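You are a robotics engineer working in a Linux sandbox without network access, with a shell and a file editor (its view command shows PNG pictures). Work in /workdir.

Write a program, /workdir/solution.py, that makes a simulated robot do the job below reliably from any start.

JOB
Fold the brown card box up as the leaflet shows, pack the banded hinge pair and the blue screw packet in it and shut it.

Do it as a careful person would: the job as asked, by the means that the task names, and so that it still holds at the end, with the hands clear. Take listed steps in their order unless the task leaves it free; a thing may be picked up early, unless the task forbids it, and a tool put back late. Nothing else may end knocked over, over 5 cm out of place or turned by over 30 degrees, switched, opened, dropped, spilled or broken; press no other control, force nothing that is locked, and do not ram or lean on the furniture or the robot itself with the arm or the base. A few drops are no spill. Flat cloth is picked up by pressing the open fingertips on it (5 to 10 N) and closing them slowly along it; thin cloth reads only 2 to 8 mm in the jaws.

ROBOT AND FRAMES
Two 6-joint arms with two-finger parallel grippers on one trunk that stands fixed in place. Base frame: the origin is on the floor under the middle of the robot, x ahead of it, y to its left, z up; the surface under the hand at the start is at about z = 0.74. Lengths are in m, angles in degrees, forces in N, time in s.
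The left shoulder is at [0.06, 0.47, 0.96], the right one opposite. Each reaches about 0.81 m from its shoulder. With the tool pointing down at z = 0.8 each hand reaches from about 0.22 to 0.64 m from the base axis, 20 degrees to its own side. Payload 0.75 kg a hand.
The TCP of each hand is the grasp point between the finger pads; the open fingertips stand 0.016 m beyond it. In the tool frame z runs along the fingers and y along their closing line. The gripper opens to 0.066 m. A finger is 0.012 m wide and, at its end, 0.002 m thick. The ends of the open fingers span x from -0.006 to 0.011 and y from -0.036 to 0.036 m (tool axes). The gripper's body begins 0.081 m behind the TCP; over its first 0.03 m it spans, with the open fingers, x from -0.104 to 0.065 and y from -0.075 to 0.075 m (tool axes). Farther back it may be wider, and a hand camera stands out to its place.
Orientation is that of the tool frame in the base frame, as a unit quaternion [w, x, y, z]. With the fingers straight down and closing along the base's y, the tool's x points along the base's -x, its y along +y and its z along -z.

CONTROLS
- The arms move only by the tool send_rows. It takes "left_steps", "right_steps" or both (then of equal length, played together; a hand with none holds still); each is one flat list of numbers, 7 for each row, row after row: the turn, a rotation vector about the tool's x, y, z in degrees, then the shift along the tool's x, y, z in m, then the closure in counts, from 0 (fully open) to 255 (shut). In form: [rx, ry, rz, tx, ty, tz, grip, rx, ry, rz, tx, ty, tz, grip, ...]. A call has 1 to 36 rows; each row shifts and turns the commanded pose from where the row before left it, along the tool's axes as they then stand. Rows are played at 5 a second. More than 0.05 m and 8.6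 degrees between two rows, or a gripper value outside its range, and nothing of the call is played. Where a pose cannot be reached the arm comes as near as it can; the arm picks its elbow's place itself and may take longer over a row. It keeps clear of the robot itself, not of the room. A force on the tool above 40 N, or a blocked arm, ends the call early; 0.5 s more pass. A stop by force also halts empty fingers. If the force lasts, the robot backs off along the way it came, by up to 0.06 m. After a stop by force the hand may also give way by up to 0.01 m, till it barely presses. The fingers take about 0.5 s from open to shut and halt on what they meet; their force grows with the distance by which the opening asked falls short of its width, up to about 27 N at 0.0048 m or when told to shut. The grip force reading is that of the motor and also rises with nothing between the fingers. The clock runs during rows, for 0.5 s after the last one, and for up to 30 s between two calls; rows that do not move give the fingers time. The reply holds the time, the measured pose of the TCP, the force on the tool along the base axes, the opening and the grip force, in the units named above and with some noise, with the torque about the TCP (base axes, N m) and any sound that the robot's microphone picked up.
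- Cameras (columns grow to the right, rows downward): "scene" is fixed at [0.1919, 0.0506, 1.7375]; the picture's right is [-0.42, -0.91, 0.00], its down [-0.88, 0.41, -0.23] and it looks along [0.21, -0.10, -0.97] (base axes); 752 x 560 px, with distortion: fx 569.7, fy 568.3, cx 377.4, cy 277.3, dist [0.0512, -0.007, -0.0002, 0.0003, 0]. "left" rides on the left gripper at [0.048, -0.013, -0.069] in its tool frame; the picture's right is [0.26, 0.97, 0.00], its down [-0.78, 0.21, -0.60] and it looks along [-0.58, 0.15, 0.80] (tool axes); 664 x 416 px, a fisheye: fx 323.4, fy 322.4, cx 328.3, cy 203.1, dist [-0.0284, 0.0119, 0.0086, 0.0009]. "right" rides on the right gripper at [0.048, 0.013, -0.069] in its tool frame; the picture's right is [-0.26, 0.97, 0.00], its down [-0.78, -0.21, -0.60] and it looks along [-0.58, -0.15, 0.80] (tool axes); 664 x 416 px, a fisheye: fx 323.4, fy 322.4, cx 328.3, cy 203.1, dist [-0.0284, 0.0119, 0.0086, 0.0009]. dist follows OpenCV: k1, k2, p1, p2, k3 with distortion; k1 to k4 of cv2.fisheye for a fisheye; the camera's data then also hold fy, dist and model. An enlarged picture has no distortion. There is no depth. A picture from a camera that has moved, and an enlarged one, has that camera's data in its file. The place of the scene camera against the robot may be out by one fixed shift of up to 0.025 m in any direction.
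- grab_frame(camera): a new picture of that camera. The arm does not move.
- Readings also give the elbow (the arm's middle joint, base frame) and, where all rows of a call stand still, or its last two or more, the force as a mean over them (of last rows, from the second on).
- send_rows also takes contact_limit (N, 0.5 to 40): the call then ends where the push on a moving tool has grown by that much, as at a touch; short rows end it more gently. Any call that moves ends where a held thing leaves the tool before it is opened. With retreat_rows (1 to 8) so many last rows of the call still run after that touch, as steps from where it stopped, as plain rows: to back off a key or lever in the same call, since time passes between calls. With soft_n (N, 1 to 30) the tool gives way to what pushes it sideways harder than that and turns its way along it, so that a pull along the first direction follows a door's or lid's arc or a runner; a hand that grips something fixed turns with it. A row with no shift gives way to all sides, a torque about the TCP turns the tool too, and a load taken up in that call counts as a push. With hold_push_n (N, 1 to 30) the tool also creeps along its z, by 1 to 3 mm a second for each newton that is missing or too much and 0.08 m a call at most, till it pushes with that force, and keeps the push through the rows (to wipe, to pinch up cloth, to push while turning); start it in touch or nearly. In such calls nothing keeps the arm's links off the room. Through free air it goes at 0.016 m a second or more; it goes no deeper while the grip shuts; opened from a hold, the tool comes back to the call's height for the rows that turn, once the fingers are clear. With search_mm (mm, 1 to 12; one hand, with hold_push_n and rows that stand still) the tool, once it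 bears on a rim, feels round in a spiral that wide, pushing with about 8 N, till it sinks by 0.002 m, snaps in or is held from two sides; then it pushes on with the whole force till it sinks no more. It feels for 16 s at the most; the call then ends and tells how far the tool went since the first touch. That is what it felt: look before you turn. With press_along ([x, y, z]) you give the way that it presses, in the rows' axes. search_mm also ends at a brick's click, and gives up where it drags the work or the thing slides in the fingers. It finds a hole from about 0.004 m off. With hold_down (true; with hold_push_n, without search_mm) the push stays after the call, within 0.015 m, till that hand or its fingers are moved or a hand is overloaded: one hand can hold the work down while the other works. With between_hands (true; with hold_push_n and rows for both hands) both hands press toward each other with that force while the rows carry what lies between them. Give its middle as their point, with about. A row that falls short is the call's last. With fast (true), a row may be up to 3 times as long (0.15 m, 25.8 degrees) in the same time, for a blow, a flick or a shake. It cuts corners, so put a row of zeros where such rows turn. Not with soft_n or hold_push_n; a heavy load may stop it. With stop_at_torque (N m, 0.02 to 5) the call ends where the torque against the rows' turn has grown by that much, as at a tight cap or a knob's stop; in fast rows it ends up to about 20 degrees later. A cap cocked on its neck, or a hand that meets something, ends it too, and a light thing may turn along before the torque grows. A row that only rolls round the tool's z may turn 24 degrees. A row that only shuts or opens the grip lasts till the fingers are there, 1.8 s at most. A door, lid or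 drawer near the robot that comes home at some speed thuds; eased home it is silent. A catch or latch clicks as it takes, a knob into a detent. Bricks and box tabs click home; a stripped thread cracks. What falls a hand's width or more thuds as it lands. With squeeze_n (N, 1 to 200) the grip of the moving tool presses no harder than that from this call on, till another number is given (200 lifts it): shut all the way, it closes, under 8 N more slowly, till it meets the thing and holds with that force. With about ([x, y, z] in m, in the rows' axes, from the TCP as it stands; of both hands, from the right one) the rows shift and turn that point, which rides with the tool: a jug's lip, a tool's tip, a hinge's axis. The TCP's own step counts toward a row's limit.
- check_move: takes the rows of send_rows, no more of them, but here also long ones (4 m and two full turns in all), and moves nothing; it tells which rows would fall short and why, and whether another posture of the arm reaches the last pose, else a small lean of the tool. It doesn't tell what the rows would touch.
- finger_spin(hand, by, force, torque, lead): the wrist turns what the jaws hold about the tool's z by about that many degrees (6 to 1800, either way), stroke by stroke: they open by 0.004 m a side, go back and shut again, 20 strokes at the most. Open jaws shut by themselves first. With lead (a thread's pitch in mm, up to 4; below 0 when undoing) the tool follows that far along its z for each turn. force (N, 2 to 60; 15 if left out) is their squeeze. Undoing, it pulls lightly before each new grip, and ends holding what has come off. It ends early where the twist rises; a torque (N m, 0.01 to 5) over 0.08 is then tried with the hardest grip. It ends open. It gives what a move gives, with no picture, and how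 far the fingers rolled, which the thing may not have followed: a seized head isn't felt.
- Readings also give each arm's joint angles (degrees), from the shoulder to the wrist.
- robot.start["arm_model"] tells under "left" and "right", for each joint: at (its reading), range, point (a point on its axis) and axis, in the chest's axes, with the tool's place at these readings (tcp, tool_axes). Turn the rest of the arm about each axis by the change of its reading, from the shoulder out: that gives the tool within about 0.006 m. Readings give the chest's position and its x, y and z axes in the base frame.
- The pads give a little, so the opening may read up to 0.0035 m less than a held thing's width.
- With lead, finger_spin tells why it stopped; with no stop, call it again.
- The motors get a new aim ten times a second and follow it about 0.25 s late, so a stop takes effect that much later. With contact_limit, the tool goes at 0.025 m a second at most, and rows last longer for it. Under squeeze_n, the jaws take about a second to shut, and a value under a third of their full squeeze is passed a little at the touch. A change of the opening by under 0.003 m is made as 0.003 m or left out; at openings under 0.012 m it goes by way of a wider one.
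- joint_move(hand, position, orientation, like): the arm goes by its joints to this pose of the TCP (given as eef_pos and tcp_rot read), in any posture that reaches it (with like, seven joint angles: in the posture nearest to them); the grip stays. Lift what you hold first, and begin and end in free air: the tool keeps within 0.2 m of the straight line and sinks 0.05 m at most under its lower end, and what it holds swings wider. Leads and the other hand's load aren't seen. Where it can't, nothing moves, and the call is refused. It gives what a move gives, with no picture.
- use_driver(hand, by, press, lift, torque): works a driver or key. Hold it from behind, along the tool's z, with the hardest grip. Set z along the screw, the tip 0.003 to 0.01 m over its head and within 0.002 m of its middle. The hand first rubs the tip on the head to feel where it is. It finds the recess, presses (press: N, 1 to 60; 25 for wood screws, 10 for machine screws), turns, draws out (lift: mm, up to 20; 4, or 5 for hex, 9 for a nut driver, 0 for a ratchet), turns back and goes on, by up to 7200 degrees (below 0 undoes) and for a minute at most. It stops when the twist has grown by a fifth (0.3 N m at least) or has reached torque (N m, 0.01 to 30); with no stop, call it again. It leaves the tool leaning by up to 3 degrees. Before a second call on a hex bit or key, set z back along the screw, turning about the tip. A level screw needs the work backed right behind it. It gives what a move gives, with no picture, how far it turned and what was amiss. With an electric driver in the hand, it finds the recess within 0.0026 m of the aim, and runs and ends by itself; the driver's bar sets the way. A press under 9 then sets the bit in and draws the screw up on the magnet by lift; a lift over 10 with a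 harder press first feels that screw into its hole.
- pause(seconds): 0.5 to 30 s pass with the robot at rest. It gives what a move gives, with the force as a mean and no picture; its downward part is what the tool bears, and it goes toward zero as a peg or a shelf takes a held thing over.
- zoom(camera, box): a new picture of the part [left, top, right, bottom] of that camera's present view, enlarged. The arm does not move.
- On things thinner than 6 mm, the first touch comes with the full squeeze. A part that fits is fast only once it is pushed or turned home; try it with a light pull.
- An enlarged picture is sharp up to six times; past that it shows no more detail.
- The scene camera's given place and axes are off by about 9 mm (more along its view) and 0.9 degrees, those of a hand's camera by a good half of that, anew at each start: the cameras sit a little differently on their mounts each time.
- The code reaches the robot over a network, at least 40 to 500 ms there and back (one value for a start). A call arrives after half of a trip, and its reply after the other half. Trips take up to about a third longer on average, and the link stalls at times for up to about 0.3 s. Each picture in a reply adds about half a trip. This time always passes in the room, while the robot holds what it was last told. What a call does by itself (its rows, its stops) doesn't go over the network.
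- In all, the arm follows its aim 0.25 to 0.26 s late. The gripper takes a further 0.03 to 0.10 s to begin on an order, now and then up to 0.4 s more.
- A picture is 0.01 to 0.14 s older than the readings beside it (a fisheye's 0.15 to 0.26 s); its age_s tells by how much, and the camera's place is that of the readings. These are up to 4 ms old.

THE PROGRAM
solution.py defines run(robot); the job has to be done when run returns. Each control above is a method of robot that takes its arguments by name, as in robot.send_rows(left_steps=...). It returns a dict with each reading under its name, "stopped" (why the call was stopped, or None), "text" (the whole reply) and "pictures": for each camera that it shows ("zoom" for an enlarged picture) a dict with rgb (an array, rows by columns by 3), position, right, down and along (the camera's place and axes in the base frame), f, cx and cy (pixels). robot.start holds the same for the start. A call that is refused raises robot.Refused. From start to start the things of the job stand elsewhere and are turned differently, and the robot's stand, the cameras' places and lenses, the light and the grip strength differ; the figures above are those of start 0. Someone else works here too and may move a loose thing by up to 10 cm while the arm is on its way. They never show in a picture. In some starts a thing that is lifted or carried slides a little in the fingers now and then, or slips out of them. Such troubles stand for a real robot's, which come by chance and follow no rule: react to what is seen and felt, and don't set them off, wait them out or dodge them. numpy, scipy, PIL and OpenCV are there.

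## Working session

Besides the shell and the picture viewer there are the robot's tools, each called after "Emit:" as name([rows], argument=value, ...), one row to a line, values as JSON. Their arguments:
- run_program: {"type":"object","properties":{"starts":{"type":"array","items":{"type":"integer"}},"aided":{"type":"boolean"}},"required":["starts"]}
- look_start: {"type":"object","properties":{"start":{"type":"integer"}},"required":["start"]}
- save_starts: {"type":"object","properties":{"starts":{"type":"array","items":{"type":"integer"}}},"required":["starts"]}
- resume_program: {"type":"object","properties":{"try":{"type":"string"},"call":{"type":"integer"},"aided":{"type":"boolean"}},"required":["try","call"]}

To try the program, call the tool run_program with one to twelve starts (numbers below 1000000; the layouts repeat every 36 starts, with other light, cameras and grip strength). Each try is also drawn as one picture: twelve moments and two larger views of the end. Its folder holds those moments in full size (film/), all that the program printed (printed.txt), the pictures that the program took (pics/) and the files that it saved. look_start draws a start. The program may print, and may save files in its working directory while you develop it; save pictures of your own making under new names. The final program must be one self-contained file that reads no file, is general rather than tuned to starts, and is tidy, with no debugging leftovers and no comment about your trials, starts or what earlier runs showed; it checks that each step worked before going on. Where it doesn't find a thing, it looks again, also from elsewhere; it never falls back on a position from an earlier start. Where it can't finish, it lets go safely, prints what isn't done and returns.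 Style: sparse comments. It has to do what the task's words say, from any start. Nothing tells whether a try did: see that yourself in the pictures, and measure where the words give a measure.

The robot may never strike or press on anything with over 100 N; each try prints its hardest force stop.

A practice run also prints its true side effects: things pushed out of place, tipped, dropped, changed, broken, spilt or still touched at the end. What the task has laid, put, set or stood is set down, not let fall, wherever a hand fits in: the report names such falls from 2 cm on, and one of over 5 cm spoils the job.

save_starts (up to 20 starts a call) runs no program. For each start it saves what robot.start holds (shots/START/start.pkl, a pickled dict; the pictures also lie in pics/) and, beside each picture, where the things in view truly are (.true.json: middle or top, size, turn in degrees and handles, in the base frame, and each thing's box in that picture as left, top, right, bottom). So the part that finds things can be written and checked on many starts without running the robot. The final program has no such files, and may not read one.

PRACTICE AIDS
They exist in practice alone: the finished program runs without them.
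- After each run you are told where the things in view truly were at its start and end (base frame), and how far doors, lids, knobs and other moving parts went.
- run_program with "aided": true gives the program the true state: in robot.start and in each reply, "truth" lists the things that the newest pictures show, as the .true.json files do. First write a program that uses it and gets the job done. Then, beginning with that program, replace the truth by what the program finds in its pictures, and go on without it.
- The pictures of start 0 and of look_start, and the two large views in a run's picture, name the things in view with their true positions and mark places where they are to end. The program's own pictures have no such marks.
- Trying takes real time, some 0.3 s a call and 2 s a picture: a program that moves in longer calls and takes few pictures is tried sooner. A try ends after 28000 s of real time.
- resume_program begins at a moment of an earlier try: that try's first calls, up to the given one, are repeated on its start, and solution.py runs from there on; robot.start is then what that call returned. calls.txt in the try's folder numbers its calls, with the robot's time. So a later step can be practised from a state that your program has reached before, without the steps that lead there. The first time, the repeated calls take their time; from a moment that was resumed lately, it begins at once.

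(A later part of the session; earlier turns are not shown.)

```bash
cd /workdir; cat src/b_box.py src/d_look.py; cat dev/drive.py dev/exp.py dev/t23.py dev/sec.py dev/sum.py
```

```text
# ---------------------------------------------------------------- the blank

CARD = 3.0
MIDDLE = vec(0, 58, 0)
# Box frame: origin under the middle of the floor, +y toward the lid. Each panel: parent, a point on its crease, outward direction, outline.
Panel = namedtuple('Panel', 'parent crease out outline')


def mirrored(outline):
    return [(-x, y) for x, y in outline[::-1]]


def symmetric(*half):
    return list(half) + mirrored(half)


PANELS = {
    'floor': Panel(None, (0, 0), (0, 1), symmetric((86.5, -71.6), (86.5, 71.6))),
    'front wall': Panel('floor', (0, -71.6), (0, -1), symmetric((87.8, -121.7), (87.8, -76.8), (86.5, -71.6))),
    'wall top': Panel('front wall', (0, -121.7), (0, -1), symmetric((83.7, -128.3), (83.9, -121.7))),
    'inner wall': Panel('wall top', (0, -128.3), (0, -1), symmetric((80.7, -175), (83.7, -128.3))),
    'back wall': Panel('floor', (0, 71.6), (0, 1), symmetric((86.6, 71.6), (86.6, 121.6))),
    'lid': Panel('back wall', (0, 121.6), (0, 1), symmetric((82.5, 121.6), (82.5, 254.5))),
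    'flap': Panel('lid', (0, 254.5), (0, 1), symmetric((77.3, 254.5), (65.8, 295.7)))}
for side, sign, flip in (('far', 1, list), ('near', -1, mirrored)):
    PANELS.update({
        f'{side} side': Panel('floor', (86.5 * sign, 10), (sign, 0), flip([(86.5, -68.2), (136.5, -68.2), (136.5, 68.2), (86.5, 68.2)])),
        f'{side} front ear': Panel(f'{side} side', (86.5 * sign, -68.2), (0, -1),
                                   flip([(89.5, -68.2), (89.5, -127.2), (124.6, -127.2), (134.6, -107.2), (134.6, -68.2)])),
        f'{side} back ear': Panel(f'{side} side', (86.5 * sign, 68.2), (0, 1),
                                  flip([(89.5, 68.2), (134.6, 68.2), (134.6, 105.2), (124.6, 125.2), (89.5, 125.2)])),
        f'{side} wing': Panel('lid', (82.3 * sign, 202), (sign, 0), flip([(82.5, 127.6), (90.6, 129), (98.9, 134.8), (107.3, 144.3),
                                                                       (115.9, 157.4), (124.3, 173.5), (124.3, 231.1), (82.5, 247.3)])),
        f'{side} tab': Panel('inner wall', (0, -175), (0, -1), flip([(30, -175), (31.9, -178), (63.1, -178), (65, -175)]))})


def both_faces(outline, step=None):
    ring = np.array(outline, float)
    if step:
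        ring = np.vstack([np.linspace(a, b, int(norm(b - a) / step) + 1, endpoint=False) for a, b in zip(ring, np.roll(ring, -1, 0))])
    return np.vstack([np.c_[ring, np.full(len(ring), z)] for z in (0, CARD)])


CORNERS = {name: both_faces(panel.outline) for name, panel in PANELS.items()}
EDGES = {name: both_faces(panel.outline, 5) for name, panel in PANELS.items()}


class Box(namedtuple('Box', 'x y yaw angles')):
    """Where the box stands, and how far each crease is folded."""

    @property
    def origin(self):
        return vec(self.x, self.y, TABLE)

    def point(self, p):
        return self.origin + np.asarray(p, float) @ rz(self.yaw).T

    def local(self, p):
        return (np.asarray(p, float) - self.origin) @ rz(self.yaw)

    def way(self, tip, R, gap=None, force=(0, 0, 0)):
        return Way(self.point(tip), rz(self.yaw) @ R, gap, rz(self.yaw) @ np.asarray(force, float))

    def toward(self, goal, t):
        """That part of the way to the goal, turning about the middle of the blank."""
        yaw = self.yaw + t * wrap(goal.yaw - self.yaw)
        x, y, _ = (1 - t) * self.point(MIDDLE) + t * goal.point(MIDDLE) - rz(yaw) @ MIDDLE
        return self._replace(x=x, y=y, yaw=wrap(yaw))

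    def angle(self, name):
        return self.angles.get(name, 0.0)

    def folded(self, angles):
        return self._replace(angles={**self.angles, **angles})

    def place(self, points):
        """Points given per panel on the flat blank, as they now stand in the base frame."""
        frames = {None: (self.origin, rz(self.yaw))}
        for name, (parent, crease, out, _) in PANELS.items():
            t, R = frames[parent]
            if self.angle(name):
                pivot, Q = vec(*crease, CARD / 2), turn(vec(out[1], -out[0], 0) * self.angle(name))
                t, R = t + R @ (pivot - Q @ pivot), R @ Q
            frames[name] = t, R
        return {name: frames[name][0] + p @ frames[name][1].T for name, p in points.items()}
# ---------------------------------------------------------------- looking and calibrating

PARKED = {'left': Way(vec(300, 450, 980), tool(-50, 15), OPEN), 'right': Way(vec(300, -330, 990), tool(50, 15), OPEN)}
FINGER = vec(*[(x, y, z) for z, xs, ys in ((16, (-4, 9), (33, 36)), (-45, (-22, 27), (33, 57)), (-81, (-17, 22), (33, 58)))
               for x in xs for y in ys])
LANDMARKS = vec((80, -175, CARD), (-80, -175, CARD), (135, 0, CARD), (-135, 0, CARD), (120, 230, CARD), (-120, 230, CARD))
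RIM = np.vstack([CORNERS[name][CORNERS[name][:, 2] > 0][1::2] for name in PANELS if 'ear' in name or 'wing' in name or 'tab' in name])
# Per hand: joint offsets, the camera's shift and turn, the outline's bias. For the scene camera the last three only.
HAND_SPREAD = vec(1.5, 1, 1, 2.5, 2, 3, 5, 5, 6, 0.5, 0.5, 0.5, 0.5)
SCENE_SPREAD = vec(20, 20, 20, 1, 1, 1, 0.5)


def other(hand):
    return HANDS[1 - HANDS.index(hand)]


class Looker(Rig):
    """Knows where the box is, and how the arms' readings differ from the truth."""

    box = None
    scene_error = np.zeros(6)

    def park(self, *hands):
        self.swing(**{h: PARKED[h] for h in hands})

    def in_free_air(self, hand, q):
        balls, others = self.arms[hand].balls(q), self.arms[other(hand)].balls(self.arms[other(hand)].q)
        x, _, z, r = balls.T
        apart = np.linalg.norm(balls[:, None, :3] - others[:, :3], axis=2) - r[:, None] - others[:, 3]
        return bool(np.all(z - r - TABLE > np.clip(1.7 * (x + r - 540), 140, 300)) and apart.min() > 40)

    def pose(self, view, errors=None):
        if view.camera in HANDS:
            return self.arms[view.camera].camera(view.q[view.camera], errors)
        errors = self.scene_error if errors is None else errors
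        return view.given[0] + errors[:3], view.given[1] @ turn(errors[3:6])

    def placed(self, view):
        """Gives the view its camera's place as now known, and hides the robot in it."""
        view.pose, mask = self.pose(view), view.blank()
        for hand, arm in self.arms.items():
            if hand == view.camera:
                for side in (1, -1):
                    cv2.fillConvexPoly(mask, cv2.convexHull(np.int32(view.project(FINGER * (1, side, 1), arm.seat()))), 1)
                continue
            balls = arm.balls(view.q[hand])
            depth = (balls[:, :3] - view.pose[0]) @ view.pose[1][:, 2]
            for (u, v), r, d in zip(view.project(balls[:, :3]), balls[:, 3], depth):
                if d > r:
                    cv2.circle(mask, (int(u), int(v)), int(view.f * r / d), 1, -1)
        view.hide(cv2.dilate(mask, disc(8)))
        return view

    def view(self, camera, around=None):
        """A new picture; the scene's is enlarged around the given points."""
        if around is None:
            picture = self.robot.grab_frame(camera=camera)['pictures'][camera]
        else:
            whole = self.robot.start['pictures'][camera]
            eye, axes = picture_pose(whole)
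            c = (around - eye - self.scene_error[:3]) @ axes
            uv, size = vec(whole['cx'], whole['cy']) + whole['f'] * c[:, :2] / c[:, 2:], vec(*whole['rgb'].shape[1::-1])
            span = size * np.clip(((np.ptp(uv, axis=0) + 90) / size).max(), 0.2, 0.98)
            corner = np.clip((uv.min(0) + uv.max(0) - span) / 2, 0, size - span - 1)
            picture = self.robot.zoom(camera=camera, box=[int(x) for x in (*corner, *corner + span)])['pictures']['zoom']
        return self.placed(View(picture, camera, {h: arm.joints(self.reading) for h, arm in self.arms.items()}))

    def stand(self, **ways):
        """Swings there and comes to rest."""
        self.play({h: self.arms[h].swing(way) + [way] * 2 for h, way in ways.items()})
        for hand in ways:
            self.settle(hand)

    def telling_ways(self, hand, count):
        """Ways to see the flat blank, each chosen to tell the most about the arm's errors that the others leave open."""
        arm, rim = self.arms[hand], self.box.point(RIM)
        sample_view = self.placed(View(self.robot.start['pictures'][hand], hand, {h: a.q for h, a in self.arms.items()}))
        window = cv2.erode(sample_view.frame, disc(30), borderValue=0)
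        for side in (1, -1):
            hull = cv2.convexHull(np.int32(sample_view.project(FINGER * (1, side, 1), arm.mount)))
            cv2.polylines(cv2.fillConvexPoly(window, hull, 0), [hull], True, 0, 50)
        choices = []
        for yaw, azimuth, tilt, distance in product(range(-150, 151, 30), range(0, 360, 45), (0, 22, 44), (290, 370, 480)):
            R = rz(azimuth) @ ry(-tilt) @ rz(-azimuth) @ tool(yaw, 0) @ ry(25)
            way = arm.gaze(rim.mean(0), R, distance)
            q = arm.joints_for(way.tip, way.R)
            if (tilt or not azimuth) and arm.within(q, 10) and way.tip[0] > 250 and self.in_free_air(hand, q):
                seen = rim[sample(window, sample_view.project(rim, arm.camera(q)), 0) > 0]
                if len(seen) > 0.5 * len(rim):
                    J = np.array([(sample_view.project(seen, arm.camera(q, d)) - sample_view.project(seen, arm.camera(q, -d))).ravel() / 0.2
                                  for d in 0.1 * np.eye(12)]).T
                    choices.append((way, q, J.T @ J / 3))
        known, last = np.diag(HAND_SPREAD[:12] ** -2), arm.q
        for _ in range(count):
            choices.sort(key=lambda c: np.abs(c[1] - last).max() / 250 - np.linalg.slogdet(known + c[2])[1])
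            for i, (way, q, gain) in enumerate(choices):
                if all(self.in_free_air(hand, p) for p in np.linspace(last, q, 8)):
                    known, last = known + gain, q
                    del choices[i]
                    yield way
                    break

    def calibrate(self):
        """The flat blank is the target: its outline in many views gives each joint's offset and each camera's place."""
        views = [self.view('scene', self.box.point(RIM))]
        for hand in HANDS:
            for way in self.telling_ways(hand, 9):
                self.stand(**{hand: way})
                views.append(self.view(hand))
            self.park(hand)
        return self.fit_cameras(views)

    def fit_cameras(self, views):
        part = {'left': slice(3, 16), 'right': slice(16, 29), 'scene': slice(29, 36)}

        def project(x, view, points):
            return view.project(Box(*x[:3], {}).point(points), self.pose(view, x[part[view.camera]]))

        def marks(x):
            return np.concatenate([(project(x, view, LANDMARKS) - seen).ravel() for view, seen in zip(views, apparent)])

        def edges(x):
            return np.concatenate([sample(view.distance, project(x, view, points)) + x[part[view.camera]][-1]
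                                   for view, points in zip(views, outlines)])

        def adopt(x):
            self.box, self.scene_error = Box(*x[:3], {}), x[part['scene']][:6]
            for hand, arm in self.arms.items():
                arm.offset, arm.mount_error = x[part[hand]][:6], x[part[hand]][6:12]

        apparent = [view.project(search([view], self.box, 96, range(-15, 16, 3)).point(LANDMARKS)) for view in views]
        x = start = np.r_[self.box[:3], np.zeros(33)]
        spread = np.r_[30, 30, 5, HAND_SPREAD, HAND_SPREAD, SCENE_SPREAD]
        for scale in (60, 20, 8):
            x = solve(marks, x, spread * 4, scale, 2, start)
        for scale in (10, 5, 2.5, 1.5):
            adopt(x)
            outlines = [np.vstack([np.zeros((0, 3)), *self.placed(view).outline(self.box).values()]) for view in views]
            x = solve(edges, x, spread, scale, 3, start)
        adopt(x)
        self.fits = [agreement([self.placed(view)], self.box)[0] for view in views]
        good = np.sort(self.fits)[2] > 0.6
        self.x = x
        if not good:
            adopt(start)
        for hand in HANDS:
            self.settle(hand)
        return good

    def find_blank(self):
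        view = self.view('scene')
        self.box = refine([view], search([view], Box(420, 150, 0, {}), 240, range(0, 360, 6), 8))
        return agreement([view], self.box)[0]

    def post(self, hand):
        """Where a free hand watches from: each looks along the box from its own end."""
        side = self.arms[hand].side
        target = vec(np.clip(self.box.x, 330, 440), self.box.y + (0 if side > 0 else 115), TABLE)
        return self.arms[hand].gaze(target, tool(92 * side, 18), 420)

    def survey(self, close):
        self.stand(**{h: self.post(h) for h in HANDS})
        corners = np.vstack(list(self.box.place(CORNERS).values()))
        return [self.view('scene', corners if close else None)] + [self.view(h) for h in HANDS]

    def look(self, *names):
        """Finds the box again, and the angles of the named creases; if it is not where it was left, the search widens."""
        for reach in (60, 180, 240, 60):
            self.views = self.survey(reach == 60)
            box = track(self.views, self.box, names, reach)
            if agreement(self.views, box)[0] < 0.45:
                names = (*names, *(n for n in ('far side', 'near side', 'front wall', 'back wall') if n not in names))
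                continue
            moved, self.box = norm(box.origin - self.box.origin), box
            if moved < 70:
                return
        raise Failed('the box is not found again')
"""Dev only: runs the job with a log of every move, and of the tracker's error against the truth."""
import sys,os,pickle,traceback;sys.path.insert(0,'/workdir/dev')
from aid2 import *
from tape import Count
import prog
LOG=None
def log(*a): print(*a,file=LOG,flush=True)
NAMES={HINGE:'banded hinge pair',PACKET:'blue screw packet'}
class Dev(Job):
    cheat=False;I={};bias=np.zeros(3);said={};seen='';T=None
    def note(s,r):
        super().note(r);s.seen+=r['text']+'\n';s.true(r)
    def true(s,r):
        s.I={**s.I,**{n:t for n,t in truth(r).items() if n in NAMES.values()}};b=true_box(r)
        if b: s.T=b._replace(angles={**(s.T.angles if s.T else {}),**b.angles})
    def play(s,paths,**k):
        try: super().play(paths,**k)
        except Upset as e: s.seen+='UPSET '+str(e)[:60]+'\n';raise
        finally:
            f=sys._getframe(1)
            while f.f_code.co_name in('move','swing','stand','park','come','leave','survey'): f=f.f_back
            s.say(f'{f.f_code.co_name}/{sys._getframe(1).f_code.co_name[:2]}',*paths)
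    def say(s,tag,*hs):
        r=s.reading
        odd=[l.replace('the held thing left the tool; the commanded pose is now the measured one','SLIP').replace('stopped in row','row')[:130] for l in s.seen.split('\n') if l.strip() and not l.startswith(('left_','right_','chest','t:','truth','left joints','right joints','stops so','hardest press'))];s.seen=''
        ch={n:v for n,v in (s.T.angles if s.T else {}).items() if abs(v-s.said.get(n,0))>2};s.said={**s.said,**ch}
        log(s.robot.n,tag,*[f"|{h[0]} e{s.miss(h).round().astype(int).tolist()} F{np.round(r[h+'_wrist_force']).astype(int).tolist()} w{s.gap(h):.0f}/{r[h+'_gripper_force']:.0f}".replace(', ',',') for h in hs],
            *[f'{short(n)}{v:.0f}' for n,v in ch.items()],*([f'@{s.T.x:.0f},{s.T.y:.0f},{s.T.yaw:.1f}'] if s.T else []),*['!'+x for x in odd])
    def view(s,*a,**k):
        v=super().view(*a,**k);s.true(s.robot.last);return v
    def look(s,*names,**k):
        before=s.box;super().look(*names,**k);T=s.T
        if T is None: log('LOOK',np.array(s.box[:3]),*[f'{short(n)}{s.box.angle(n):.0f}' for n in names]);return
        T=Box(*(s.bias+T[:3]),T.angles);e=np.array(s.box[:3])-T[:3];e[2]=wrap(e[2]);d={n:s.box.angle(n)-T.angle(n) for n in PANELS}
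        bad=np.abs(e).max()>6 or any(abs(d[n])>8 for n in names)
        log('LOOK',s.robot.n,'t%.0f'%s.reading['t'],e,*[f'{short(n)}{T.angle(n):.0f}{d[n]:+.0f}' for n in PANELS if n in names or abs(d[n])>12],'BAD'*int(bad),'agree %.2f'%agreement(s.views,s.box)[0])
        s.looks.append((s.robot.n,tuple(before),names,tuple(T)));pickle.dump(s.looks,open('looks.pkl','wb'))
        if s.cheat: s.box=T if bad else s.box.folded({n:T.angle(n) for n in d if abs(d[n])>12})
    def tell(s,tag,it):
        t=s.I.get(NAMES[it.kind]);log(tag,s.robot.n,it.kind.name[:5],np.array(it[1:]),*([np.array(it[1:3])-1000*np.array(t['centre'][:2]),'%.0f'%wrap(it.yaw-t['yaw'],180),'z%.0f tilt%s'%(1000*t['centre'][2],t.get('tilt'))] if t else []))
    def find(s,kind):
        it=super().find(kind);s.tell('FIND',it);return it
    def carry(s,item,goal,down):
        log('CARRY to',np.array(goal[1:]),'clear %.0f from %.0f'%(s.clearance(down),s.clearance(s.grasp(item))));super().carry(item,goal,down)
    def drag(s,h,goal,W):
        a,b=W[0],W[-1]
        log('DRAG to',np.array(goal[1:]),'tool z',a.R[:,2],'clear %.0f %.0f'%(s.clearance(a,h),s.clearance(b,h)),h);super().drag(h,goal,W)
    def pick(s,item):
        g=super().pick(item);t=s.I.get(NAMES[item.kind])
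        if t: log('PICK moved',(g.tip-item.origin)[:2],'off',(g.tip[:2]-s.bias[:2]-1000*np.array(t['centre'][:2]))@g.R[:2,:2])
        return g
    def map_table(s):
        super().map_table()
        for it in s.items.values(): s.tell('MAP',it)
        cv2.imwrite('map.png',np.uint8(np.dstack([s.bare*200,s.needed_room()*150,(s.room==0)*255]))[::-1,::-1])
    def attempt(s,*m):
        def wrapped(f):
            try: f()
            except Upset as e: log('ATTEMPT',e);raise
        super().attempt(*[lambda f=f:wrapped(f) for f in m])
STAGES=['get_ready','clear_way','raise_sides','fold_ears','fold_front','crease_lid','raise_lid','pack','shut']
def drive(robot,cls=Dev,last=None,skip=(),extra=None):
    global LOG;LOG=open('log.txt','w');c=Count(robot);j=cls(c);j.looks=[];j.true(c.start);on=c.stage is None
    if not on:
        stage,run=c.stage.split('@');d=pickle.load(open(f'/workdir/runs/{run}/state_{stage}.pkl','rb'));j.__dict__.update(d);j.box=Box(*j.box)
    try:
        for name in STAGES:
            on=on or name==stage
            if not on or name in skip or not hasattr(j,name): continue
            log('##',name,c.n,'t%.0f'%j.reading['t'])
            if j.box: pickle.dump({**{k:v for k,v in j.__dict__.items() if k not in('robot','views','I','reading','looks','heard')},'box':tuple(j.box)},open(f'state_{name}.pkl','wb'))
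            getattr(j,name)()
            if name=='get_ready' and j.T: j.bias=wrap(np.array(j.box[:3])-j.T[:3])
            if name=='get_ready': log('CAL',np.round(j.fits,2).tolist(),np.array(j.box[:3])-j.T[:3] if j.T else '','\n',j.x[3:16],'\n',j.x[16:29],'\n',j.x[29:])
            if name==last: break
        if extra: extra(j)
        print('DONE',name,'t%.0f'%j.reading['t'])
    except Failed as e: print('FAILED',name,e);log('FAILED',name,e)
    except Exception: print(traceback.format_exc()[-900:])
"""Dev only: a job resumed in mid stage, with the calibration of an earlier try."""
from drive import *
import drive as D
def resumed(robot,cls=Dev):
    D.LOG=open('log.txt','w');c=Count(robot);j=cls(c);j.looks=[];stage,run=c.stage.split('@')
    d=pickle.load(open(f'/workdir/runs/{run}/state_{stage}.pkl','rb'));j.__dict__.update(d);j.true(c.start);j.said={}
    j.box=Box(*(j.bias+j.T[:3]),j.T.angles)
    for h,a in j.arms.items(): a.restart(c.start);a.way=a.way._replace(gap=OPEN)
    pickle.dump(d,open(f'state_{stage}.pkl','wb'))
    return j
def guarded(f):
    def run(robot):
        try: f(robot)
        except Failed as e: log('FAILED',e)
        except Exception: print(traceback.format_exc()[-900:])
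    return run
from off2 import *
import re
for d in sorted(glob.glob(f'/workdir/runs/{sys.argv[1]}*')):
    run=d.split('/')[-1];L=[l for l in open(d+'/log.txt') if re.match(r'\d+ (roll_front|lock_front)',l)]
    if not L: continue
    T=tape(run);A={};print(run,end='');k=0
    first=int(L[0].split()[0])
    for i in range(first-12,first): b=true_box(T[i][2]);A.update(b.angles if b else {})
    for l in L:
        n=int(l.split()[0]);b=true_box(T[n][2]);A.update(b.angles if b else {})
        if 'roll_front/sw' in l:
            k+=1
            if k>int(sys.argv[2]): break
            print('\n  ',end='')
        e=re.search(r'e\[(.*?)\]',l)[1].split(',')
        if 'roll' in l or 'click' in l: print('%d/%d/%d'%tuple(A[x] for x in FRONT)+(f'({e[1]},{e[2]})' if max(abs(int(x)) for x in e)>3 else '')+'*'*('click' in l),end=' ')
    print()
"""Cross-sections of the front wall and the right fingers: sec.py RUN a b"""
import sys,glob,pickle;sys.path.insert(0,'/workdir/dev')
from aid2 import *
from tape import load
run=sys.argv[1];T=load(run);d=pickle.load(open(glob.glob(f'/workdir/runs/{run}*/state_fold_front.pkl')[0],'rb'));arm=d['arms']['right'];ims=[];ang={}
S=4
def px(y,z): return (int((y+100)*S),int((85-z)*S))
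for i in range(int(sys.argv[2]),int(sys.argv[3])):
    r=T[i][2];B=true_box(r)
    if not B or 'right_grip_width' not in r: continue
    ang={**ang,**B.angles};B=Box(*(d.get('bias',np.zeros(3))+B[:3]),ang);im=np.full((85*S,80*S,3),255,np.uint8)
    for n,P in B.place(CORNERS).items():
        if n in FRONT+('floor','far tab') or 'front ear' in n:
            L=B.local(P);cv2.polylines(im,[cv2.convexHull(np.int32([px(*p[1:]) for p in L]))],True,(0,160,0) if 'ear' in n else (0,90,160),1)
    tip,R=arm.tip_at(arm.joints(r));tip=B.local(tip);R=rz(-B.yaw)@R;g=1000*r['right_grip_width']
    for s in(1,-1):
        P=[tip+R@vec(0,s*(g/2+a),-b) for a,b in((0,0),(2,0),(24,61),(0,61))];cv2.polylines(im,[np.int32([px(*p[1:]) for p in P])],True,(200,0,0),1)
    cv2.putText(im,'%d %.0f %.0f %.0f w%.0f/%.0f'%(i,*[B.angle(n) for n in FRONT],g,r['right_gripper_force']),(4,14),0,.5,(0,0,0));ims.append(im)
sheet(ims,4)
"""Dev only: the notable lines of a run's logs."""
import sys,glob,re
for d in sorted(glob.glob(f'/workdir/runs/{sys.argv[1]}*')):
    try: L=open(d+'/log.txt').read().split('\n')
    except OSError: continue
    o=[]
    for l in L:
        if l.startswith('##'): o.append('#%s:%s'%(l.split()[1][:9],l.split()[2]))
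        elif l.startswith('CAL'): o.append('CAL'+l[l.index(']')+1:].strip())
        elif l.startswith(('ATTEMPT','FAILED','PICK','DRAG','CARRY')) or 'BAD' in l: o.append('\n   '+re.sub(' +',' ',l)[:110])
        elif 'thud' in l or 'crack' in l: o.append('\n   '+l[:160])
    print(d.split('/')[-1],*o,'|',open(d+'/printed.txt').read().strip()[-200:])
```

```bash
cd /workdir; cat src/c_eye.py; cat src/f_items.py
```

```text
# ---------------------------------------------------------------- seeing

def picture_pose(picture):
    u, _, v = np.linalg.svd(np.array([picture['right'], picture['down'], picture['along']]).T)
    return 1000 * np.array(picture['position']), u @ v


def disc(radius):
    return cv2.getStructuringElement(cv2.MORPH_ELLIPSE, (2 * radius + 1, 2 * radius + 1))


def closed(mask, radius=2):
    return cv2.morphologyEx(mask.astype(np.uint8), cv2.MORPH_CLOSE, disc(radius))


def sample(image, uv, order=1):
    return ndimage.map_coordinates(image, [uv[:, 1], uv[:, 0]], order=order, mode='nearest')


class View:
    """A picture without distortion: what in it is card, and where its camera stood."""

    def __init__(self, picture, camera=None, q=None):
        self.camera, self.q = camera, q
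        self.given = self.pose = picture_pose(picture)
        self.f = picture['f']
        fisheye = picture.get('model') == 'fisheye'
        self.size = (920, 620) if fisheye else picture['rgb'].shape[1::-1]
        self.centre = vec(*self.size) / 2 if fisheye else vec(picture['cx'], picture['cy'])
        lens = np.array([[self.f, 0, picture['cx']], [0, picture.get('fy', self.f), picture['cy']], [0, 0, 1]])
        plain = np.array([[self.f, 0, self.centre[0]], [0, self.f, self.centre[1]], [0, 0, 1]])
        maps = (cv2.fisheye if fisheye else cv2).initUndistortRectifyMap(
            lens, np.array(picture.get('dist', np.zeros(5)), float), np.eye(3), plain, self.size, cv2.CV_32FC1)
        self.rgb = cv2.GaussianBlur(cv2.remap(picture['rgb'], *maps, cv2.INTER_LINEAR).astype(np.float32), (0, 0), 0.8)
        red, green, blue = self.rgb.transpose(2, 0, 1)
        unclipped = np.maximum(red, green * (green / (blue + 1)) ** 0.75)
        red = red + (unclipped - red) * np.clip((red - 212) / 12, 0, 1)
        self.light = red + green + blue
        self.bright = np.percentile(self.light, 90)
        warm = (red - blue) / (self.light + 20)
        grey = warm[(self.light > 0.4 * self.bright) & (warm < 0.09)]
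        self.warm = warm - (np.median(grey) if len(grey) > 3000 else 0.01)
        self.card = closed(cv2.morphologyEx((self.warm > 0.072).astype(np.uint8), cv2.MORPH_OPEN, disc(1)))
        self.frame = cv2.remap(np.ones(picture['rgb'].shape[:2], np.uint8), *maps, cv2.INTER_NEAREST)
        self.hide(self.blank())

    def hide(self, mask):
        """Takes out what is too dark or covered by the robot, and measures the distance to the card's outline."""
        dark = self.light < self.bright * np.where(np.abs(self.warm - 0.075) < 0.035, 0.3, 0.17)
        self.known = self.frame & (mask == 0) & (1 - cv2.morphologyEx(dark.astype(np.uint8), cv2.MORPH_OPEN, disc(2)))
        card, bare = self.known & self.card, self.known & (1 - self.card)
        self.distance = cv2.distanceTransform(1 - card, cv2.DIST_L2, 5) - cv2.distanceTransform(1 - bare, cv2.DIST_L2, 5)
        self.distance -= 0.5 * np.sign(self.distance)
        self.clear = cv2.erode(self.known, disc(4), borderValue=0)

    def project(self, points, pose=None):
        p, R = pose or self.pose
        c = (points - p) @ R
        return self.centre + self.f * c[:, :2] / np.maximum(c[:, 2:], 15)

    def blank(self):
        return np.zeros(self.size[::-1], np.uint8)

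    def draw(self, box):
        mask = self.blank()
        for corners in box.place(CORNERS).values():
            cv2.fillConvexPoly(mask, cv2.convexHull(np.round(16 * self.project(corners)).astype(np.int32)), 1, shift=4)
        return mask

    def outline(self, box):
        """The points of the box's edges that lie on its outline here, per panel."""
        inner = cv2.erode(closed(self.draw(box)), disc(1))
        chosen = {}
        for name, points in box.place(EDGES).items():
            uv = self.project(points)
            keep = (sample(inner, uv, 0) == 0) & (sample(self.clear, uv, 0) > 0)
            if keep.any():
                chosen[name] = EDGES[name][keep]
        return chosen

    def misses(self, box, outline, pose=None):
        if not outline:
            return np.zeros(0)
        return sample(self.distance, self.project(np.vstack(list(box.place(outline).values())), pose))

    def mismatch(self, box):
        return cv2.countNonZero((self.draw(box) ^ self.card) & self.known)

    def from_above(self, image, low, high, step, height=CARD):
        """The picture as a map of the plane at that height; rows run along x."""
        x, y = np.mgrid[low[0]:high[0]:step, low[1]:high[1]:step]
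        uv = self.project(np.c_[x.ravel(), y.ravel(), np.full(x.size, TABLE + height)]).astype(np.float32).reshape(*x.shape, 2)
        return cv2.remap(image, uv[..., 0], uv[..., 1], cv2.INTER_LINEAR)

    def plan(self, box, low, step, size):
        shape, eye = np.zeros((size, size), np.float32), self.pose[0]
        for corners in box.place(CORNERS).values():
            flat = eye + (corners - eye) * (eye[2] - TABLE - CARD) / np.maximum(eye[2] - corners[:, 2:], 20)
            cv2.fillConvexPoly(shape, cv2.convexHull(np.round(16 * (flat[:, 1::-1] - low[::-1]) / step).astype(np.int32)), 1, shift=4)
        return shape


def solve(residuals, x, spread, scale, rounds=4, start=None):
    """Robust Gauss-Newton with a prior of that spread about the start; residuals are in pixels."""
    x, spread = np.array(x, float), np.asarray(spread, float)
    start = x.copy() if start is None else start
    for _ in range(rounds):
        r = residuals(x)
        J = np.array([(residuals(x + d) - residuals(x - d)) / 0.3 for d in 0.15 * np.eye(len(x))]).T
        weight = 0.1 / (1 + (r / scale) ** 2) ** 2 / max(scale / 2, 1) ** 2
        x -= np.linalg.solve(J.T @ (weight[:, None] * J) + np.diag(spread ** -2), J.T @ (weight * r) + (x - start) / spread ** 2)
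    return x


def search(views, box, reach, turns, step=4):
    """The best place for the box within that reach and among those turns."""
    low, high = box.origin[:2] - 340, box.origin[:2] + 340
    maps = [view.from_above(view.known * (2 * view.card.astype(np.float32) - 1), low - reach, high + reach, step) for view in views]
    best = -np.inf, box
    for yaw in box.yaw + np.asarray(turns):
        shapes = [view.plan(box._replace(yaw=yaw), low, step, 680 // step) for view in views]
        score = sum(cv2.matchTemplate(seen, 2 * shape - cv2.dilate(shape, disc(3)), cv2.TM_CCORR) for seen, shape in zip(maps, shapes))
        i, j = np.unravel_index(score.argmax(), score.shape)
        if score[i, j] > best[0]:
            best = score[i, j], box._replace(x=box.x + i * step - reach, y=box.y + j * step - reach, yaw=wrap(yaw))
    return best[1]


def refine(views, box, names=(), scales=(10, 4, 2)):
    """Fits the box's place and the named creases to the outlines."""
    def at(x):
        return Box(*x[:3], box.angles).folded(dict(zip(names, x[3:])))

    x = start = vec(*box[:3], *map(box.angle, names))
    for scale in scales:
        outlines = [view.outline(at(x)) for view in views]
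        x = solve(lambda x: np.concatenate([view.misses(at(x), outline) for view, outline in zip(views, outlines)]),
                  x, [15, 15, 6] + [8] * len(names), scale, 3, start)
    return at(x)


def agreement(views, box, names=PANELS):
    """The share of the outline of the named panels that lies on the card's edge, and how much of it is in view."""
    misses = np.concatenate([view.misses(box, {n: p for n, p in view.outline(box).items() if n in names}) for view in views])
    return (np.mean(np.abs(misses) < 2) if len(misses) else 0.0), len(misses)


def track(views, box, names, reach):
    box = search(views, box, reach, range(-reach // 5, reach // 5 + 1, 3))
    for scales in ((10, 4), (4, 2)):
        for name in names:
            angles = range(0, 130 if name == 'inner wall' else 93 if name == 'lid' else 101, 4)
            box = min((box.folded({name: a}) for a in angles), key=lambda b: sum(view.mismatch(b) for view in views))
        box = refine(views, box, names, scales)
    return box
# ---------------------------------------------------------------- the things to pack

# The mark is the part that has a colour of its own: the hinge pair's band, and all of the packet.
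Kind = namedtuple('Kind', 'name length width height mark')
HINGE, PACKET = Kind('hinge pair', 123, 43, 18, 62), Kind('screw packet', 72, 42, 22, 72)
MAP_LOW, MAP_HIGH, CELL = vec(170, -470), vec(760, 330), 1.5
TABLE_MIDDLE = vec(*product((290, 580), (-330, 330)))
# The part of the table that the box and the hands need for folding.
WORK_LOW, WORK_HIGH = vec(235, -38), vec(522, 500)
GRIP_HEIGHT, CARRY_HEIGHT, TALLEST = 3, 72, 135


class Item(namedtuple('Item', 'kind x y yaw')):
    @property
    def origin(self):
        return vec(self.x, self.y, TABLE)

    def footprint(self, ends=0, sides=0):
        a, b = self.kind.length / 2 + ends, self.kind.width / 2 + sides
        return self.origin + vec(*product(np.linspace(-a, a, 17), np.linspace(-b, b, 9), [0])) @ rz(self.yaw).T


def cells(points):
    return (np.asarray(points)[:, 1::-1] - MAP_LOW[::-1]) / CELL


def covered(points, like):
    return cv2.fillConvexPoly(np.zeros(like.shape, np.uint8), cv2.convexHull(np.int32(cells(points))), 1)


def vote(views, height, test):
    """Maps of how far the views agree that the test holds in the plane at that height: from -1 to 1, and 0 where none sees."""
    total, count = 0, 0
    for view in views:
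        blue, warm, known = (view.from_above(image, MAP_LOW, MAP_HIGH, CELL, height) for image in (view.rgb[..., 2], view.warm, view.known))
        grey = blue[(known > 0) & (np.abs(warm) < 0.04) & (covered(TABLE_MIDDLE, known) > 0)]
        if len(grey) > 500:
            level = np.median(grey)
            around = cv2.medianBlur(np.uint8(np.where(known, blue, level)), 85)
            total, count = total + known * (2 * np.float32(test(blue / level, blue / (around + 1.0), warm)) - 1), count + known
    return np.float32(total / np.maximum(count, 1))


def looks_blue(light, contrast, warm):
    return [closed(warm < -0.13, 4)] * 2


def looks_banded(light, contrast, warm):
    """Paler than what lies around it, and cream or printed on."""
    pale = (contrast > 1.24) & (warm > -0.07) & (warm < 0.125)
    body = closed(pale, 4)
    return body, body & ((warm > 0.035) | cv2.dilate(body & ~pale, disc(4)))


def looks_bare(light, contrast, warm):
    return (np.abs(warm) < 0.05) & (light > 0.5) & (light < 1.6)


def recognise(views, kind):
    """The best match of the thing's top, or None."""
    maps, best, half = vote(views, 0.8 * kind.height, looks_banded if kind is HINGE else looks_blue), (0.55, None), 54
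    if np.ndim(maps) < 3:
        return None
    x, y = CELL * np.mgrid[-half:half + 1, -half:half + 1]
    for yaw in range(0, 180, 2):
        along, across = np.abs(x * cos(yaw) + y * sin(yaw)), np.abs(y * cos(yaw) - x * sin(yaw))
        mark, body, halo = ((along < length / 2 + rim) & (across < kind.width / 2 + rim)
                            for length, rim in ((kind.mark, 0), (kind.length, 0), (kind.length, 9)))
        score = sum(cv2.matchTemplate(seen, np.float32(mark / mark.sum() - rest / rest.sum()) / 4, cv2.TM_CCORR)
                    for seen, rest in zip(maps, (halo & ~body, halo & ~mark)))
        if score.max() > best[0]:
            place = MAP_LOW + CELL * (half + vec(*np.unravel_index(score.argmax(), score.shape)))
            best = score.max(), Item(kind, *place, yaw)
    return best[1]


class Packer(Folder):
    """Finds the things to pack, and moves them with the right hand."""

    def scan(self):
        """Views of the table beside the box."""
        self.park('left')
        views = []
        for x, y, azimuth in ((470, -30, 75), (400, -130, 10), (500, -200, 25)):
            self.stand(right=self.arms['right'].gaze(vec(x, y, TABLE), tool(azimuth, 0), 400))
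            views += [self.view('right'), self.view('scene')]
        return views

    def map_table(self):
        """Finds both things, the bare table, and how far each point is from whatever else stands on it."""
        for _ in range(2):
            views = self.scan()
            self.items = {kind: recognise(views, kind) for kind in (HINGE, PACKET)}
            if all(self.items.values()):
                break
        else:
            raise Failed('the things to pack are not found')
        votes = vote(views, 0, looks_bare)
        self.bare = closed((votes > -0.3) & (votes != 0), 3)
        self.bare |= cv2.dilate(self.under_box(self.box), disc(6))
        for item in self.items.values():
            self.bare |= covered(item.footprint(12, 12), self.bare)
        front_edge = np.argmax(self.bare[:, 50:220].mean(1) > 0.4)
        foreign = (self.bare == 0) & (votes < 0)
        foreign[:front_edge + 6], self.bare[:front_edge] = False, 0
        standing = cv2.erode(closed(foreign, 10), disc(14))
        self.room = CELL * cv2.distanceTransform(1 - standing, cv2.DIST_L2, 5)

    def under_box(self, box):
        return np.bitwise_or.reduce([covered(corners, self.bare) for corners in box.place(CORNERS).values()])

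    def find(self, kind):
        """Looks closely where the thing was last, and all over the table if it is not there."""
        arm, item = self.arms['right'], self.items[kind]
        for _ in range(3):
            azimuth = 10 if self.in_box(item) else atan(*(item.origin - arm.shoulder)[1::-1])
            ways = (arm.gaze(item.origin, tool(azimuth, tilt), 290) for tilt in range(0, 41, 5))
            self.stand(right=next((way for way in ways if arm.reaches(*way[:2])), PARKED['right']))
            seen = recognise([self.view('right')], kind)
            if seen and norm(seen.origin - item.origin) < 25:
                self.items[kind] = seen
                return seen
            item = seen or recognise(self.scan(), kind) or item
        raise Failed(f'the {kind.name} is not found')

    def in_box(self, item):
        return bool(np.all(np.abs(self.box.local(item.footprint())[:, :2]) < (93, 77)))

    def clearance(self, way, hand='right'):
        """How far the hand stays from the tray and from whatever else stands on the table."""
        arm = self.arms[hand]
        balls = arm.balls(arm.solve(way))
        others = np.hypot(sample(self.room, cells(balls)), np.maximum(balls[:, 2] - TABLE - TALLEST, 0))
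        walls = 55 if self.box.angle('far side') else CARD
        tray = np.linalg.norm(np.maximum(np.abs(self.box.local(balls[:, :3])) - (88, 73, walls), 0), axis=1)
        return min(np.min(np.minimum(others, tray) - balls[:, 3]), 40)

    def grasp(self, item, least=-10):
        """The upright grip across the thing that keeps best clear, or None where there is none."""
        arm, ways = self.arms['right'], [Way(item.origin + GRIP_HEIGHT * Z, tool(item.yaw + a, 0), OPEN) for a in (0, 180)]
        ways = [way for way in ways if all(arm.reaches(way.tip + up * Z, way.R) for up in (0, CARRY_HEIGHT + 15)) and self.clearance(way) > least]
        return max(ways, key=lambda way: self.clearance(way) + 5 * way.R[:, 0] @ (-0.7, -0.7, 0), default=None)

    def drag_ways(self, hand, item, goal, least):
        """Ways that press on the thing's top, as upright as the reach allows, and keep clear all the way to the goal; or None."""
        arm, tips = self.arms[hand], np.linspace(item.origin, goal.origin, 7) + item.kind.height * Z
        for skew in (0, -15, 15, -30, 30, -45):
            tools = [arm.leaning([tip], 0, 57, skew) for tip in tips]
            if all(R is not None for R in tools):
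                ways = [Way(tip + 6 * norm(R[:2, 2]) * Z, R, 16, -8 * Z) for tip, R in zip(tips, tools)]
                if all(self.clearance(way, hand) > least for way in ways):
                    return ways

    def free_spots(self, item, keep_out, turns):
        """Places on the bare table where the thing is out of the way and the fingers fit beside it, nearest first."""
        rest = self.items[PACKET if item.kind is HINGE else HINGE]
        free = self.bare & (1 - covered(rest.footprint(6, 6), self.bare)) & (1 - self.under_box(self.box))
        goals = [Item(item.kind, *p) for p in product(range(268, 620, 8), range(-400, 60, 8), turns)]
        goals.sort(key=lambda goal: norm(goal.origin - item.origin) + abs(wrap(goal.yaw - item.yaw, 180)) / 3)
        return [goal for goal in goals if not sample(keep_out, cells(goal.footprint(8, 20)), 0).any()
                and sample(free, cells(goal.footprint(6, 17)), 0).all()], free

    def shift(self, item, keep_out):
        """Carries the thing to a free place, or draws it to where it can be gripped."""
        carried = self.grasp(item) is not None
        goals, free = self.free_spots(item, keep_out * carried, (0, 45, 90, 135) if carried else [item.yaw])
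        for least, goal in product((12, 4, -4), goals if carried or self.drag_ways('right', item, item, -4) else []):
            down = self.grasp(goal, least) if self.grasp(goal._replace(x=goal.x + 8, y=goal.y + 8), -99) else None
            line = cells(np.linspace(item.footprint(), goal.footprint(), 12).reshape(-1, 3))
            if down and carried and sample(self.room, line).min() > 0:
                return self.carry(item, goal, down)
            ways = down and not carried and np.mean(sample(free, line, 0)) > 0.98 and self.drag_ways('right', item, goal, least)
            if ways:
                return self.drag('right', goal, ways)
        for goal in goals:
            nearer = norm(item.origin - self.arms['right'].shoulder) - norm(goal.origin - self.arms['right'].shoulder)
            ways = not carried and nearer > 50 and self.drag_ways('left', item, goal, 12)
            if ways:
                return self.drag('left', goal, ways)
        raise Upset(f'there is no free place for the {item.kind.name}')

    def drag(self, hand, goal, ways):
        self.come(hand, relaxed(ways[0]), Z * 90)
        self.move(hand, relaxed(ways[0]), ways[0], speed=3, rows=3)
        if self.miss(hand)[2] < -7:
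            raise Upset(f'the {goal.kind.name} is not under the fingers')
        self.move(hand, *ways[1:], speed=7, spin=3)
        self.move(hand, shifted(ways[-1], -np.clip(self.miss(hand), -20, 20) * (1, 1, 0)), rows=4)
        self.items[goal.kind] = goal
        self.leave(hand)
        self.park(hand)

    def pick(self, item):
        """Looks at the thing once more from right above, and grips it."""
        grip = self.grasp(item)
        self.stand(right=shifted(grip, (CARRY_HEIGHT + 15) * Z), left=PARKED['left'])
        seen = recognise([self.view('right')], item.kind)
        if not seen or norm(seen.origin - item.origin) > 15:
            raise Upset(f'the {item.kind.name} has been moved')
        grip = Way(seen.origin + GRIP_HEIGHT * Z, rz(wrap(seen.yaw - item.yaw, 180)) @ grip.R, OPEN)
        self.move('right', shifted(grip, 30 * Z), speed=13)
        self.settle('right')
        self.move('right', grip, speed=6)
        if self.miss('right')[2] > 7:
            raise Upset('a finger has landed on something')
        self.move('right', grip._replace(gap=0), rows=7, squeeze_n=200)
        if not 14 < self.gap('right') < 50:
            raise Upset(f'the {item.kind.name} is not in the grip')
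        return grip

    def carry(self, item, goal, down):
        """Grips the thing, and sets it down at that way."""
        grip, up, down = self.pick(item), CARRY_HEIGHT * Z, down._replace(gap=0)
        width = self.gap('right')
        try:
            for way, speed in ((shifted(grip._replace(gap=0), up), 10), (shifted(down, up), 18), (shifted(down, up), 5), (shifted(down, 9 * Z), 8)):
                self.move('right', way, speed=speed, carrying=True)
                self.settle('right')
                if self.gap('right') < 8:
                    raise Upset(f'the {item.kind.name} has slipped out')
            self.move('right', down._replace(force=-4 * Z), speed=2, rows=5)
            if self.miss('right')[2] > 11:
                raise Upset(f'the {item.kind.name} does not reach the bottom')
        except Upset:
            self.put_back(grip)
            raise
        self.items[item.kind] = goal
        self.move('right', down._replace(gap=width + 11), rows=5)
        self.leave('right', -100 * down.R[:, 2])

    def put_back(self, grip):
        """Sets what the hand still holds down where it was taken."""
        way = relaxed(self.arms['right'].way)._replace(gap=0)
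        if self.gap('right') > 8:
            self.move('right', way._replace(tip=vec(*way.tip[:2], TABLE + CARRY_HEIGHT + 10)),
                      shifted(grip._replace(gap=0), CARRY_HEIGHT * Z), grip._replace(gap=0, force=-4 * Z), speed=8)

    def put_in(self, item, y):
        """Lays the thing along the box; the hand leans as little as its reach allows."""
        ways = (self.at((0, y, CARD + GRIP_HEIGHT + item.kind.width / 2 * sin(lean)), rx(lean) @ tool(0, 0)) for lean in range(0, 21, 2))
        way = next((way for way in ways if self.arms['right'].reaches(way.tip + CARRY_HEIGHT * Z, way.R)), None)
        if way is None:
            raise Upset('the box is out of reach')
        self.carry(item, Item(item.kind, *way.tip[:2], self.box.yaw), way)
```

```bash
cd /workdir/dev; python t23.py 053 2; grep -n -A32 'roll_front/sw' ../runs/053_start8/log.txt | head -40 | cut -c1-190
```

```text
053_start11
  45/1/15 13/14/60 59/11/57 67/10/56(-4,-4) 78/12/54(3,15) 82/26/78(10,30) 83/66/51(12,34) 85/71/59(11,26) 87/82/55(11,23) 88/93/53(11,21) 90/97/47(7,20) 
  50/56/39 53/56/39 91/56/39 
053_start12
  46/0/17 46/0/17 84/2/19 90/3/20(-2,-4) 90/11/35 89/16/63 89/16/100 90/13/117 89/29/120 90/43/123(1,4) 90/44/122(0,4) 90/80/100* 
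053_start19
  44/1/18 44/1/18 83/3/21 89/3/21(-2,-4) 91/11/35 91/17/53 90/16/87 89/15/107(3,4) 89/22/116(3,7) 89/35/118(3,9) 90/35/123(3,8) 90/80/99* 
053_start24
  44/1/17(0,4) 16/13/58(3,6) 72/6/44(-1,-5) 80/5/43(-3,-8) 90/8/48(-5,-8) 92/14/71(-3,-5) 91/12/92 89/12/120 89/22/122(3,4) 90/36/124(3,5) 90/41/122(2,4) 90/81/99(-2,-8)* 
053_start27
  46/1/18 46/1/18 87/3/20 89/3/21 90/11/35 90/17/53(0,4) 87/16/96 89/15/112(1,4) 89/25/119(1,5) 90/39/124(1,6) 90/40/123(1,6) 
  52/38/73 52/38/73 53/33/74 31/6/118(-9,-42) 46/8/104(-12,-22) 48/20/81(-6,-10) 45/24/89(-4,-6) 55/5/115(-3,-9) 61/4/115 61/12/108(-3,-4) 61/17/103(-5,-7) 
053_start3
  46/1/17 46/1/17 85/2/19 89/2/20(-3,-4) 91/11/34 91/15/54 90/15/99 89/14/109(2,6) 89/20/115(3,9) 89/32/118(4,11) 90/32/123(3,10) 
  52/44/73(-1,-4) 52/44/73 52/43/72 45/20/103(-12,-48) 50/25/90(-14,-28) 45/35/74(-8,-16) 45/39/81(-6,-8) 56/4/116(-4,-8) 61/6/113(-4,-5) 63/12/106(-4,-6) 63/17/101(-6,-8) 
053_start8
  45/5/14 45/5/14 82/6/16 88/6/16(-3,-4) 92/14/27 93/29/35 92/38/45(2,10) 92/35/55(6,19) 91/17/82(7,24) 91/12/92(9,29) 91/20/87(9,27) 
  53/41/65 53/41/65 67/44/71 53/41/65(-2,-7) 58/48/70(3,7) 68/50/66(10,28) 73/51/64(14,37) 74/51/63(14,32) 76/52/61(14,30) 76/52/61(15,31) 80/51/60(14,29) 
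274:345 roll_front/sw |r e[1,-1,-1] F[-1,-2,1] w30/0 @350,141,0.6
275-346 roll_front/mo |r e[-2,0,0] F[-3,-2,2] w30/0 @350,141,0.6
276-347 roll_front/mo |r e[1,-1,1] F[-2,-6,2] w30/0 fw83 @350,141,0.6
277-348 roll_front/mo |r e[0,-3,-4] F[-2,-5,1] w30/0 fw88 @349,141,0.6
278-349 roll_front/mo |r e[0,-2,-2] F[-1,-2,6] w47/1 iw28 wt15 ffe100 fw92 nfe100 @349,141,0.6
279-350 roll_front/mo |r e[0,-1,2] F[-1,-2,7] w54/2 iw35 wt29 ffe109 nfe108 @349,141,0.6
280-351 roll_front/mo |r e[0,2,10] F[-4,-7,15] w47/3 iw45 wt39 ffe106 nfe105 @349,141,0.6
281-352 roll_front/mo |r e[0,6,19] F[-5,-8,16] w33/6 iw55 wt35 @349,141,0.6
282-353 roll_front/mo |r e[1,7,24] F[-7,-14,21] w27/26 iw82 wt18 ffe101 nfe100 @349,141,0.6
283-354 roll_front/mo |r e[0,9,29] F[-8,-16,22] w24/32 ns82 iw92 wt12 nfe98 @349,142,0.6
284-355 roll_front/mo |r e[1,9,27] F[-5,-5,20] w24/11 iw87 wt20 @349,142,0.6
285-356 lock_front/mo |l e[1,1,1] F[2,-2,-3] w0/0 fs84 iw90 ffe98 @350,142,0.7
286-357 lock_front/mo |l e[3,0,1] F[-2,2,1] w0/0 ns86 iw112 wt38 ffe90 fw89 nfe90 @350,143,0.7
287-358 lock_front/mo |l e[1,0,2] F[-2,1,2] w0/0 fs86 iw114 @350,143,0.7
288-359 lock_front/mo |l e[1,4,3] F[8,-4,29] w0/0 ns88 iw101 wt71 @350,143,0.7
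289-360 lock_front/mo |r e[0,2,2] F[0,-2,2] w12/8 @349,143,0.9
290-361 lock_front/mo |l e[1,4,3] F[7,-4,32] w0/0 @349,143,0.9
291-362 lock_front/mo |r e[-1,2,1] F[-1,0,3] w13/8 @348,142,1.4
292-363 lock_front/mo |l e[0,4,3] F[9,-6,35] w0/0 @348,142,1.4
293-364 lock_front/mo |r e[-1,2,0] F[0,3,3] w13/7 @348,142,1.6
294-365 lock_front/mo |l e[0,4,3] F[9,-7,36] w0/0 @347,142,1.5
295-366 lock_front/mo |r e[-2,2,-1] F[0,3,4] w13/7 @347,143,1.6
296-367 lock_front/mo |l e[-2,2,-2] F[2,-1,-3] w0/0 iw108 @348,144,1.3
297-368 lock_front/mo |l e[-1,2,-2] F[2,-2,-2] w0/0 @348,144,1.3
298-369 release/mo |r e[-1,1,-1] F[0,4,1] w34/1 iw92 wt54 fw87 @348,135,2.4
299-370 release/mo |r e[-2,2,1] F[0,-1,-2] w34/0 iw66 wt41 fw54 @345,148,0.7
300-371 look/st |l e[-4,1,-3] F[3,0,0] w66/0 |r e[0,0,3] F[3,5,0] w66/0 @345,148,0.7
301-LOOK 374 t1040 [ 1.5  0.1 -0. ] fw53-1  agree 0.86
302-375 hold/sw |l e[3,2,-2] F[1,0,0] w15/0 |r e[0,1,-1] F[3,1,0] w66/0 @345,148,0.7
303-376 hold/mo |l e[2,-1,1] F[-3,1,2] w0/0 @345,148,0.7
304-377 hold/mo |l e[-3,1,-1] F[1,-2,20] w0/0 @345,148,0.7
305:378 roll_front/sw |r e[-2,0,0] F[-2,-4,2] w31/0 @345,148,0.7
306-379 roll_front/mo |r e[0,-2,-1] F[-2,-3,1] w31/0 @345,148,0.7
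307-380 roll_front/mo |r e[1,1,1] F[-2,-2,4] w56/0 iw71 wt44 fw68 @345,148,0.7
308-381 roll_front/mo |r e[-1,-2,-7] F[1,2,-2] w30/0 iw65 wt41 fw53 @345,148,0.6
309-382 roll_front/mo |r e[-1,3,7] F[-2,-4,14] w45/0 fs89 iw71 wt48 ffe95 fw59 nfe96 @345,148,0.6
310-383 roll_front/mo |r e[-1,10,28] F[-3,-5,21] w52/0 iw66 wt51 ffe103 fw68 nfe108 @344,149,1.1
311-384 roll_front/mo |r e[-1,14,37] F[-6,-7,26] w47/0 ns91 iw64 ffe97 fw73 nfe114 @344,149,1.1
312-385 roll_front/mo |r e[0,14,32] F[-6,-5,23] w32/0 ffe94 @344,149,1.1
313-386 roll_front/mo |r e[0,14,30] F[-4,-6,20] w20/0 iw62 fw76 @344,149,1.1
```

View /workdir/start0/pics/000_scene.png

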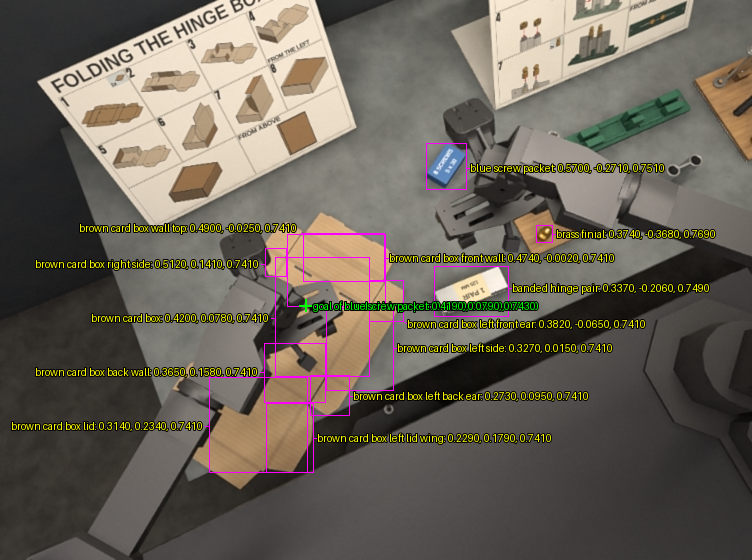

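```bash
cd /workdir/dev; grep -h -m1 -A1 'roll_front/sw' ../runs/053_start{3,12,11,24,27,19}/log.txt | cut -c1-100; python sec.py 053_start8 348 360; cp /tmp/a.png /tmp/s8.png
```

```text
328 roll_front/sw |r e[3,-1,-1] F[-2,-3,2] w30/0 @348,137,-4.4
329 roll_front/mo |r e[-2,0,-1] F[-1,-3,2] w30/0 @348,137,-4.4
--
327 roll_front/sw |r e[-2,-3,-3] F[-2,-4,1] w30/0 @344,136,-3.5
328 roll_front/mo |r e[-1,-1,-1] F[-1,-4,1] w30/0 @344,136,-3.5
--
341 roll_front/sw |r e[1,2,3] F[-2,-3,2] w30/0 @343,137,-3.6
342 roll_front/mo |r e[1,1,2] F[-2,-5,6] w30/1 fw13 iw60 wt14 @343,137,-3.6
--
390 roll_front/sw |r e[1,0,4] F[-3,-2,2] w30/0 @343,143,-1.8
391 roll_front/mo |r e[1,3,6] F[-3,-6,6] w30/1 fw16 wt13 iw58 @343,143,-1.8
--
405 roll_front/sw |r e[0,-2,-3] F[-2,-3,0] w30/0 @339,148,-4.2
406 roll_front/mo |r e[-1,2,-2] F[-2,-3,1] w30/0 @339,148,-4.2
--
386 roll_front/sw |r e[0,-1,2] F[-1,-3,1] w30/0 @350,144,-2.7
387 roll_front/mo |r e[-2,-1,-1] F[-1,-2,2] w30/0 @350,144,-2.7
```

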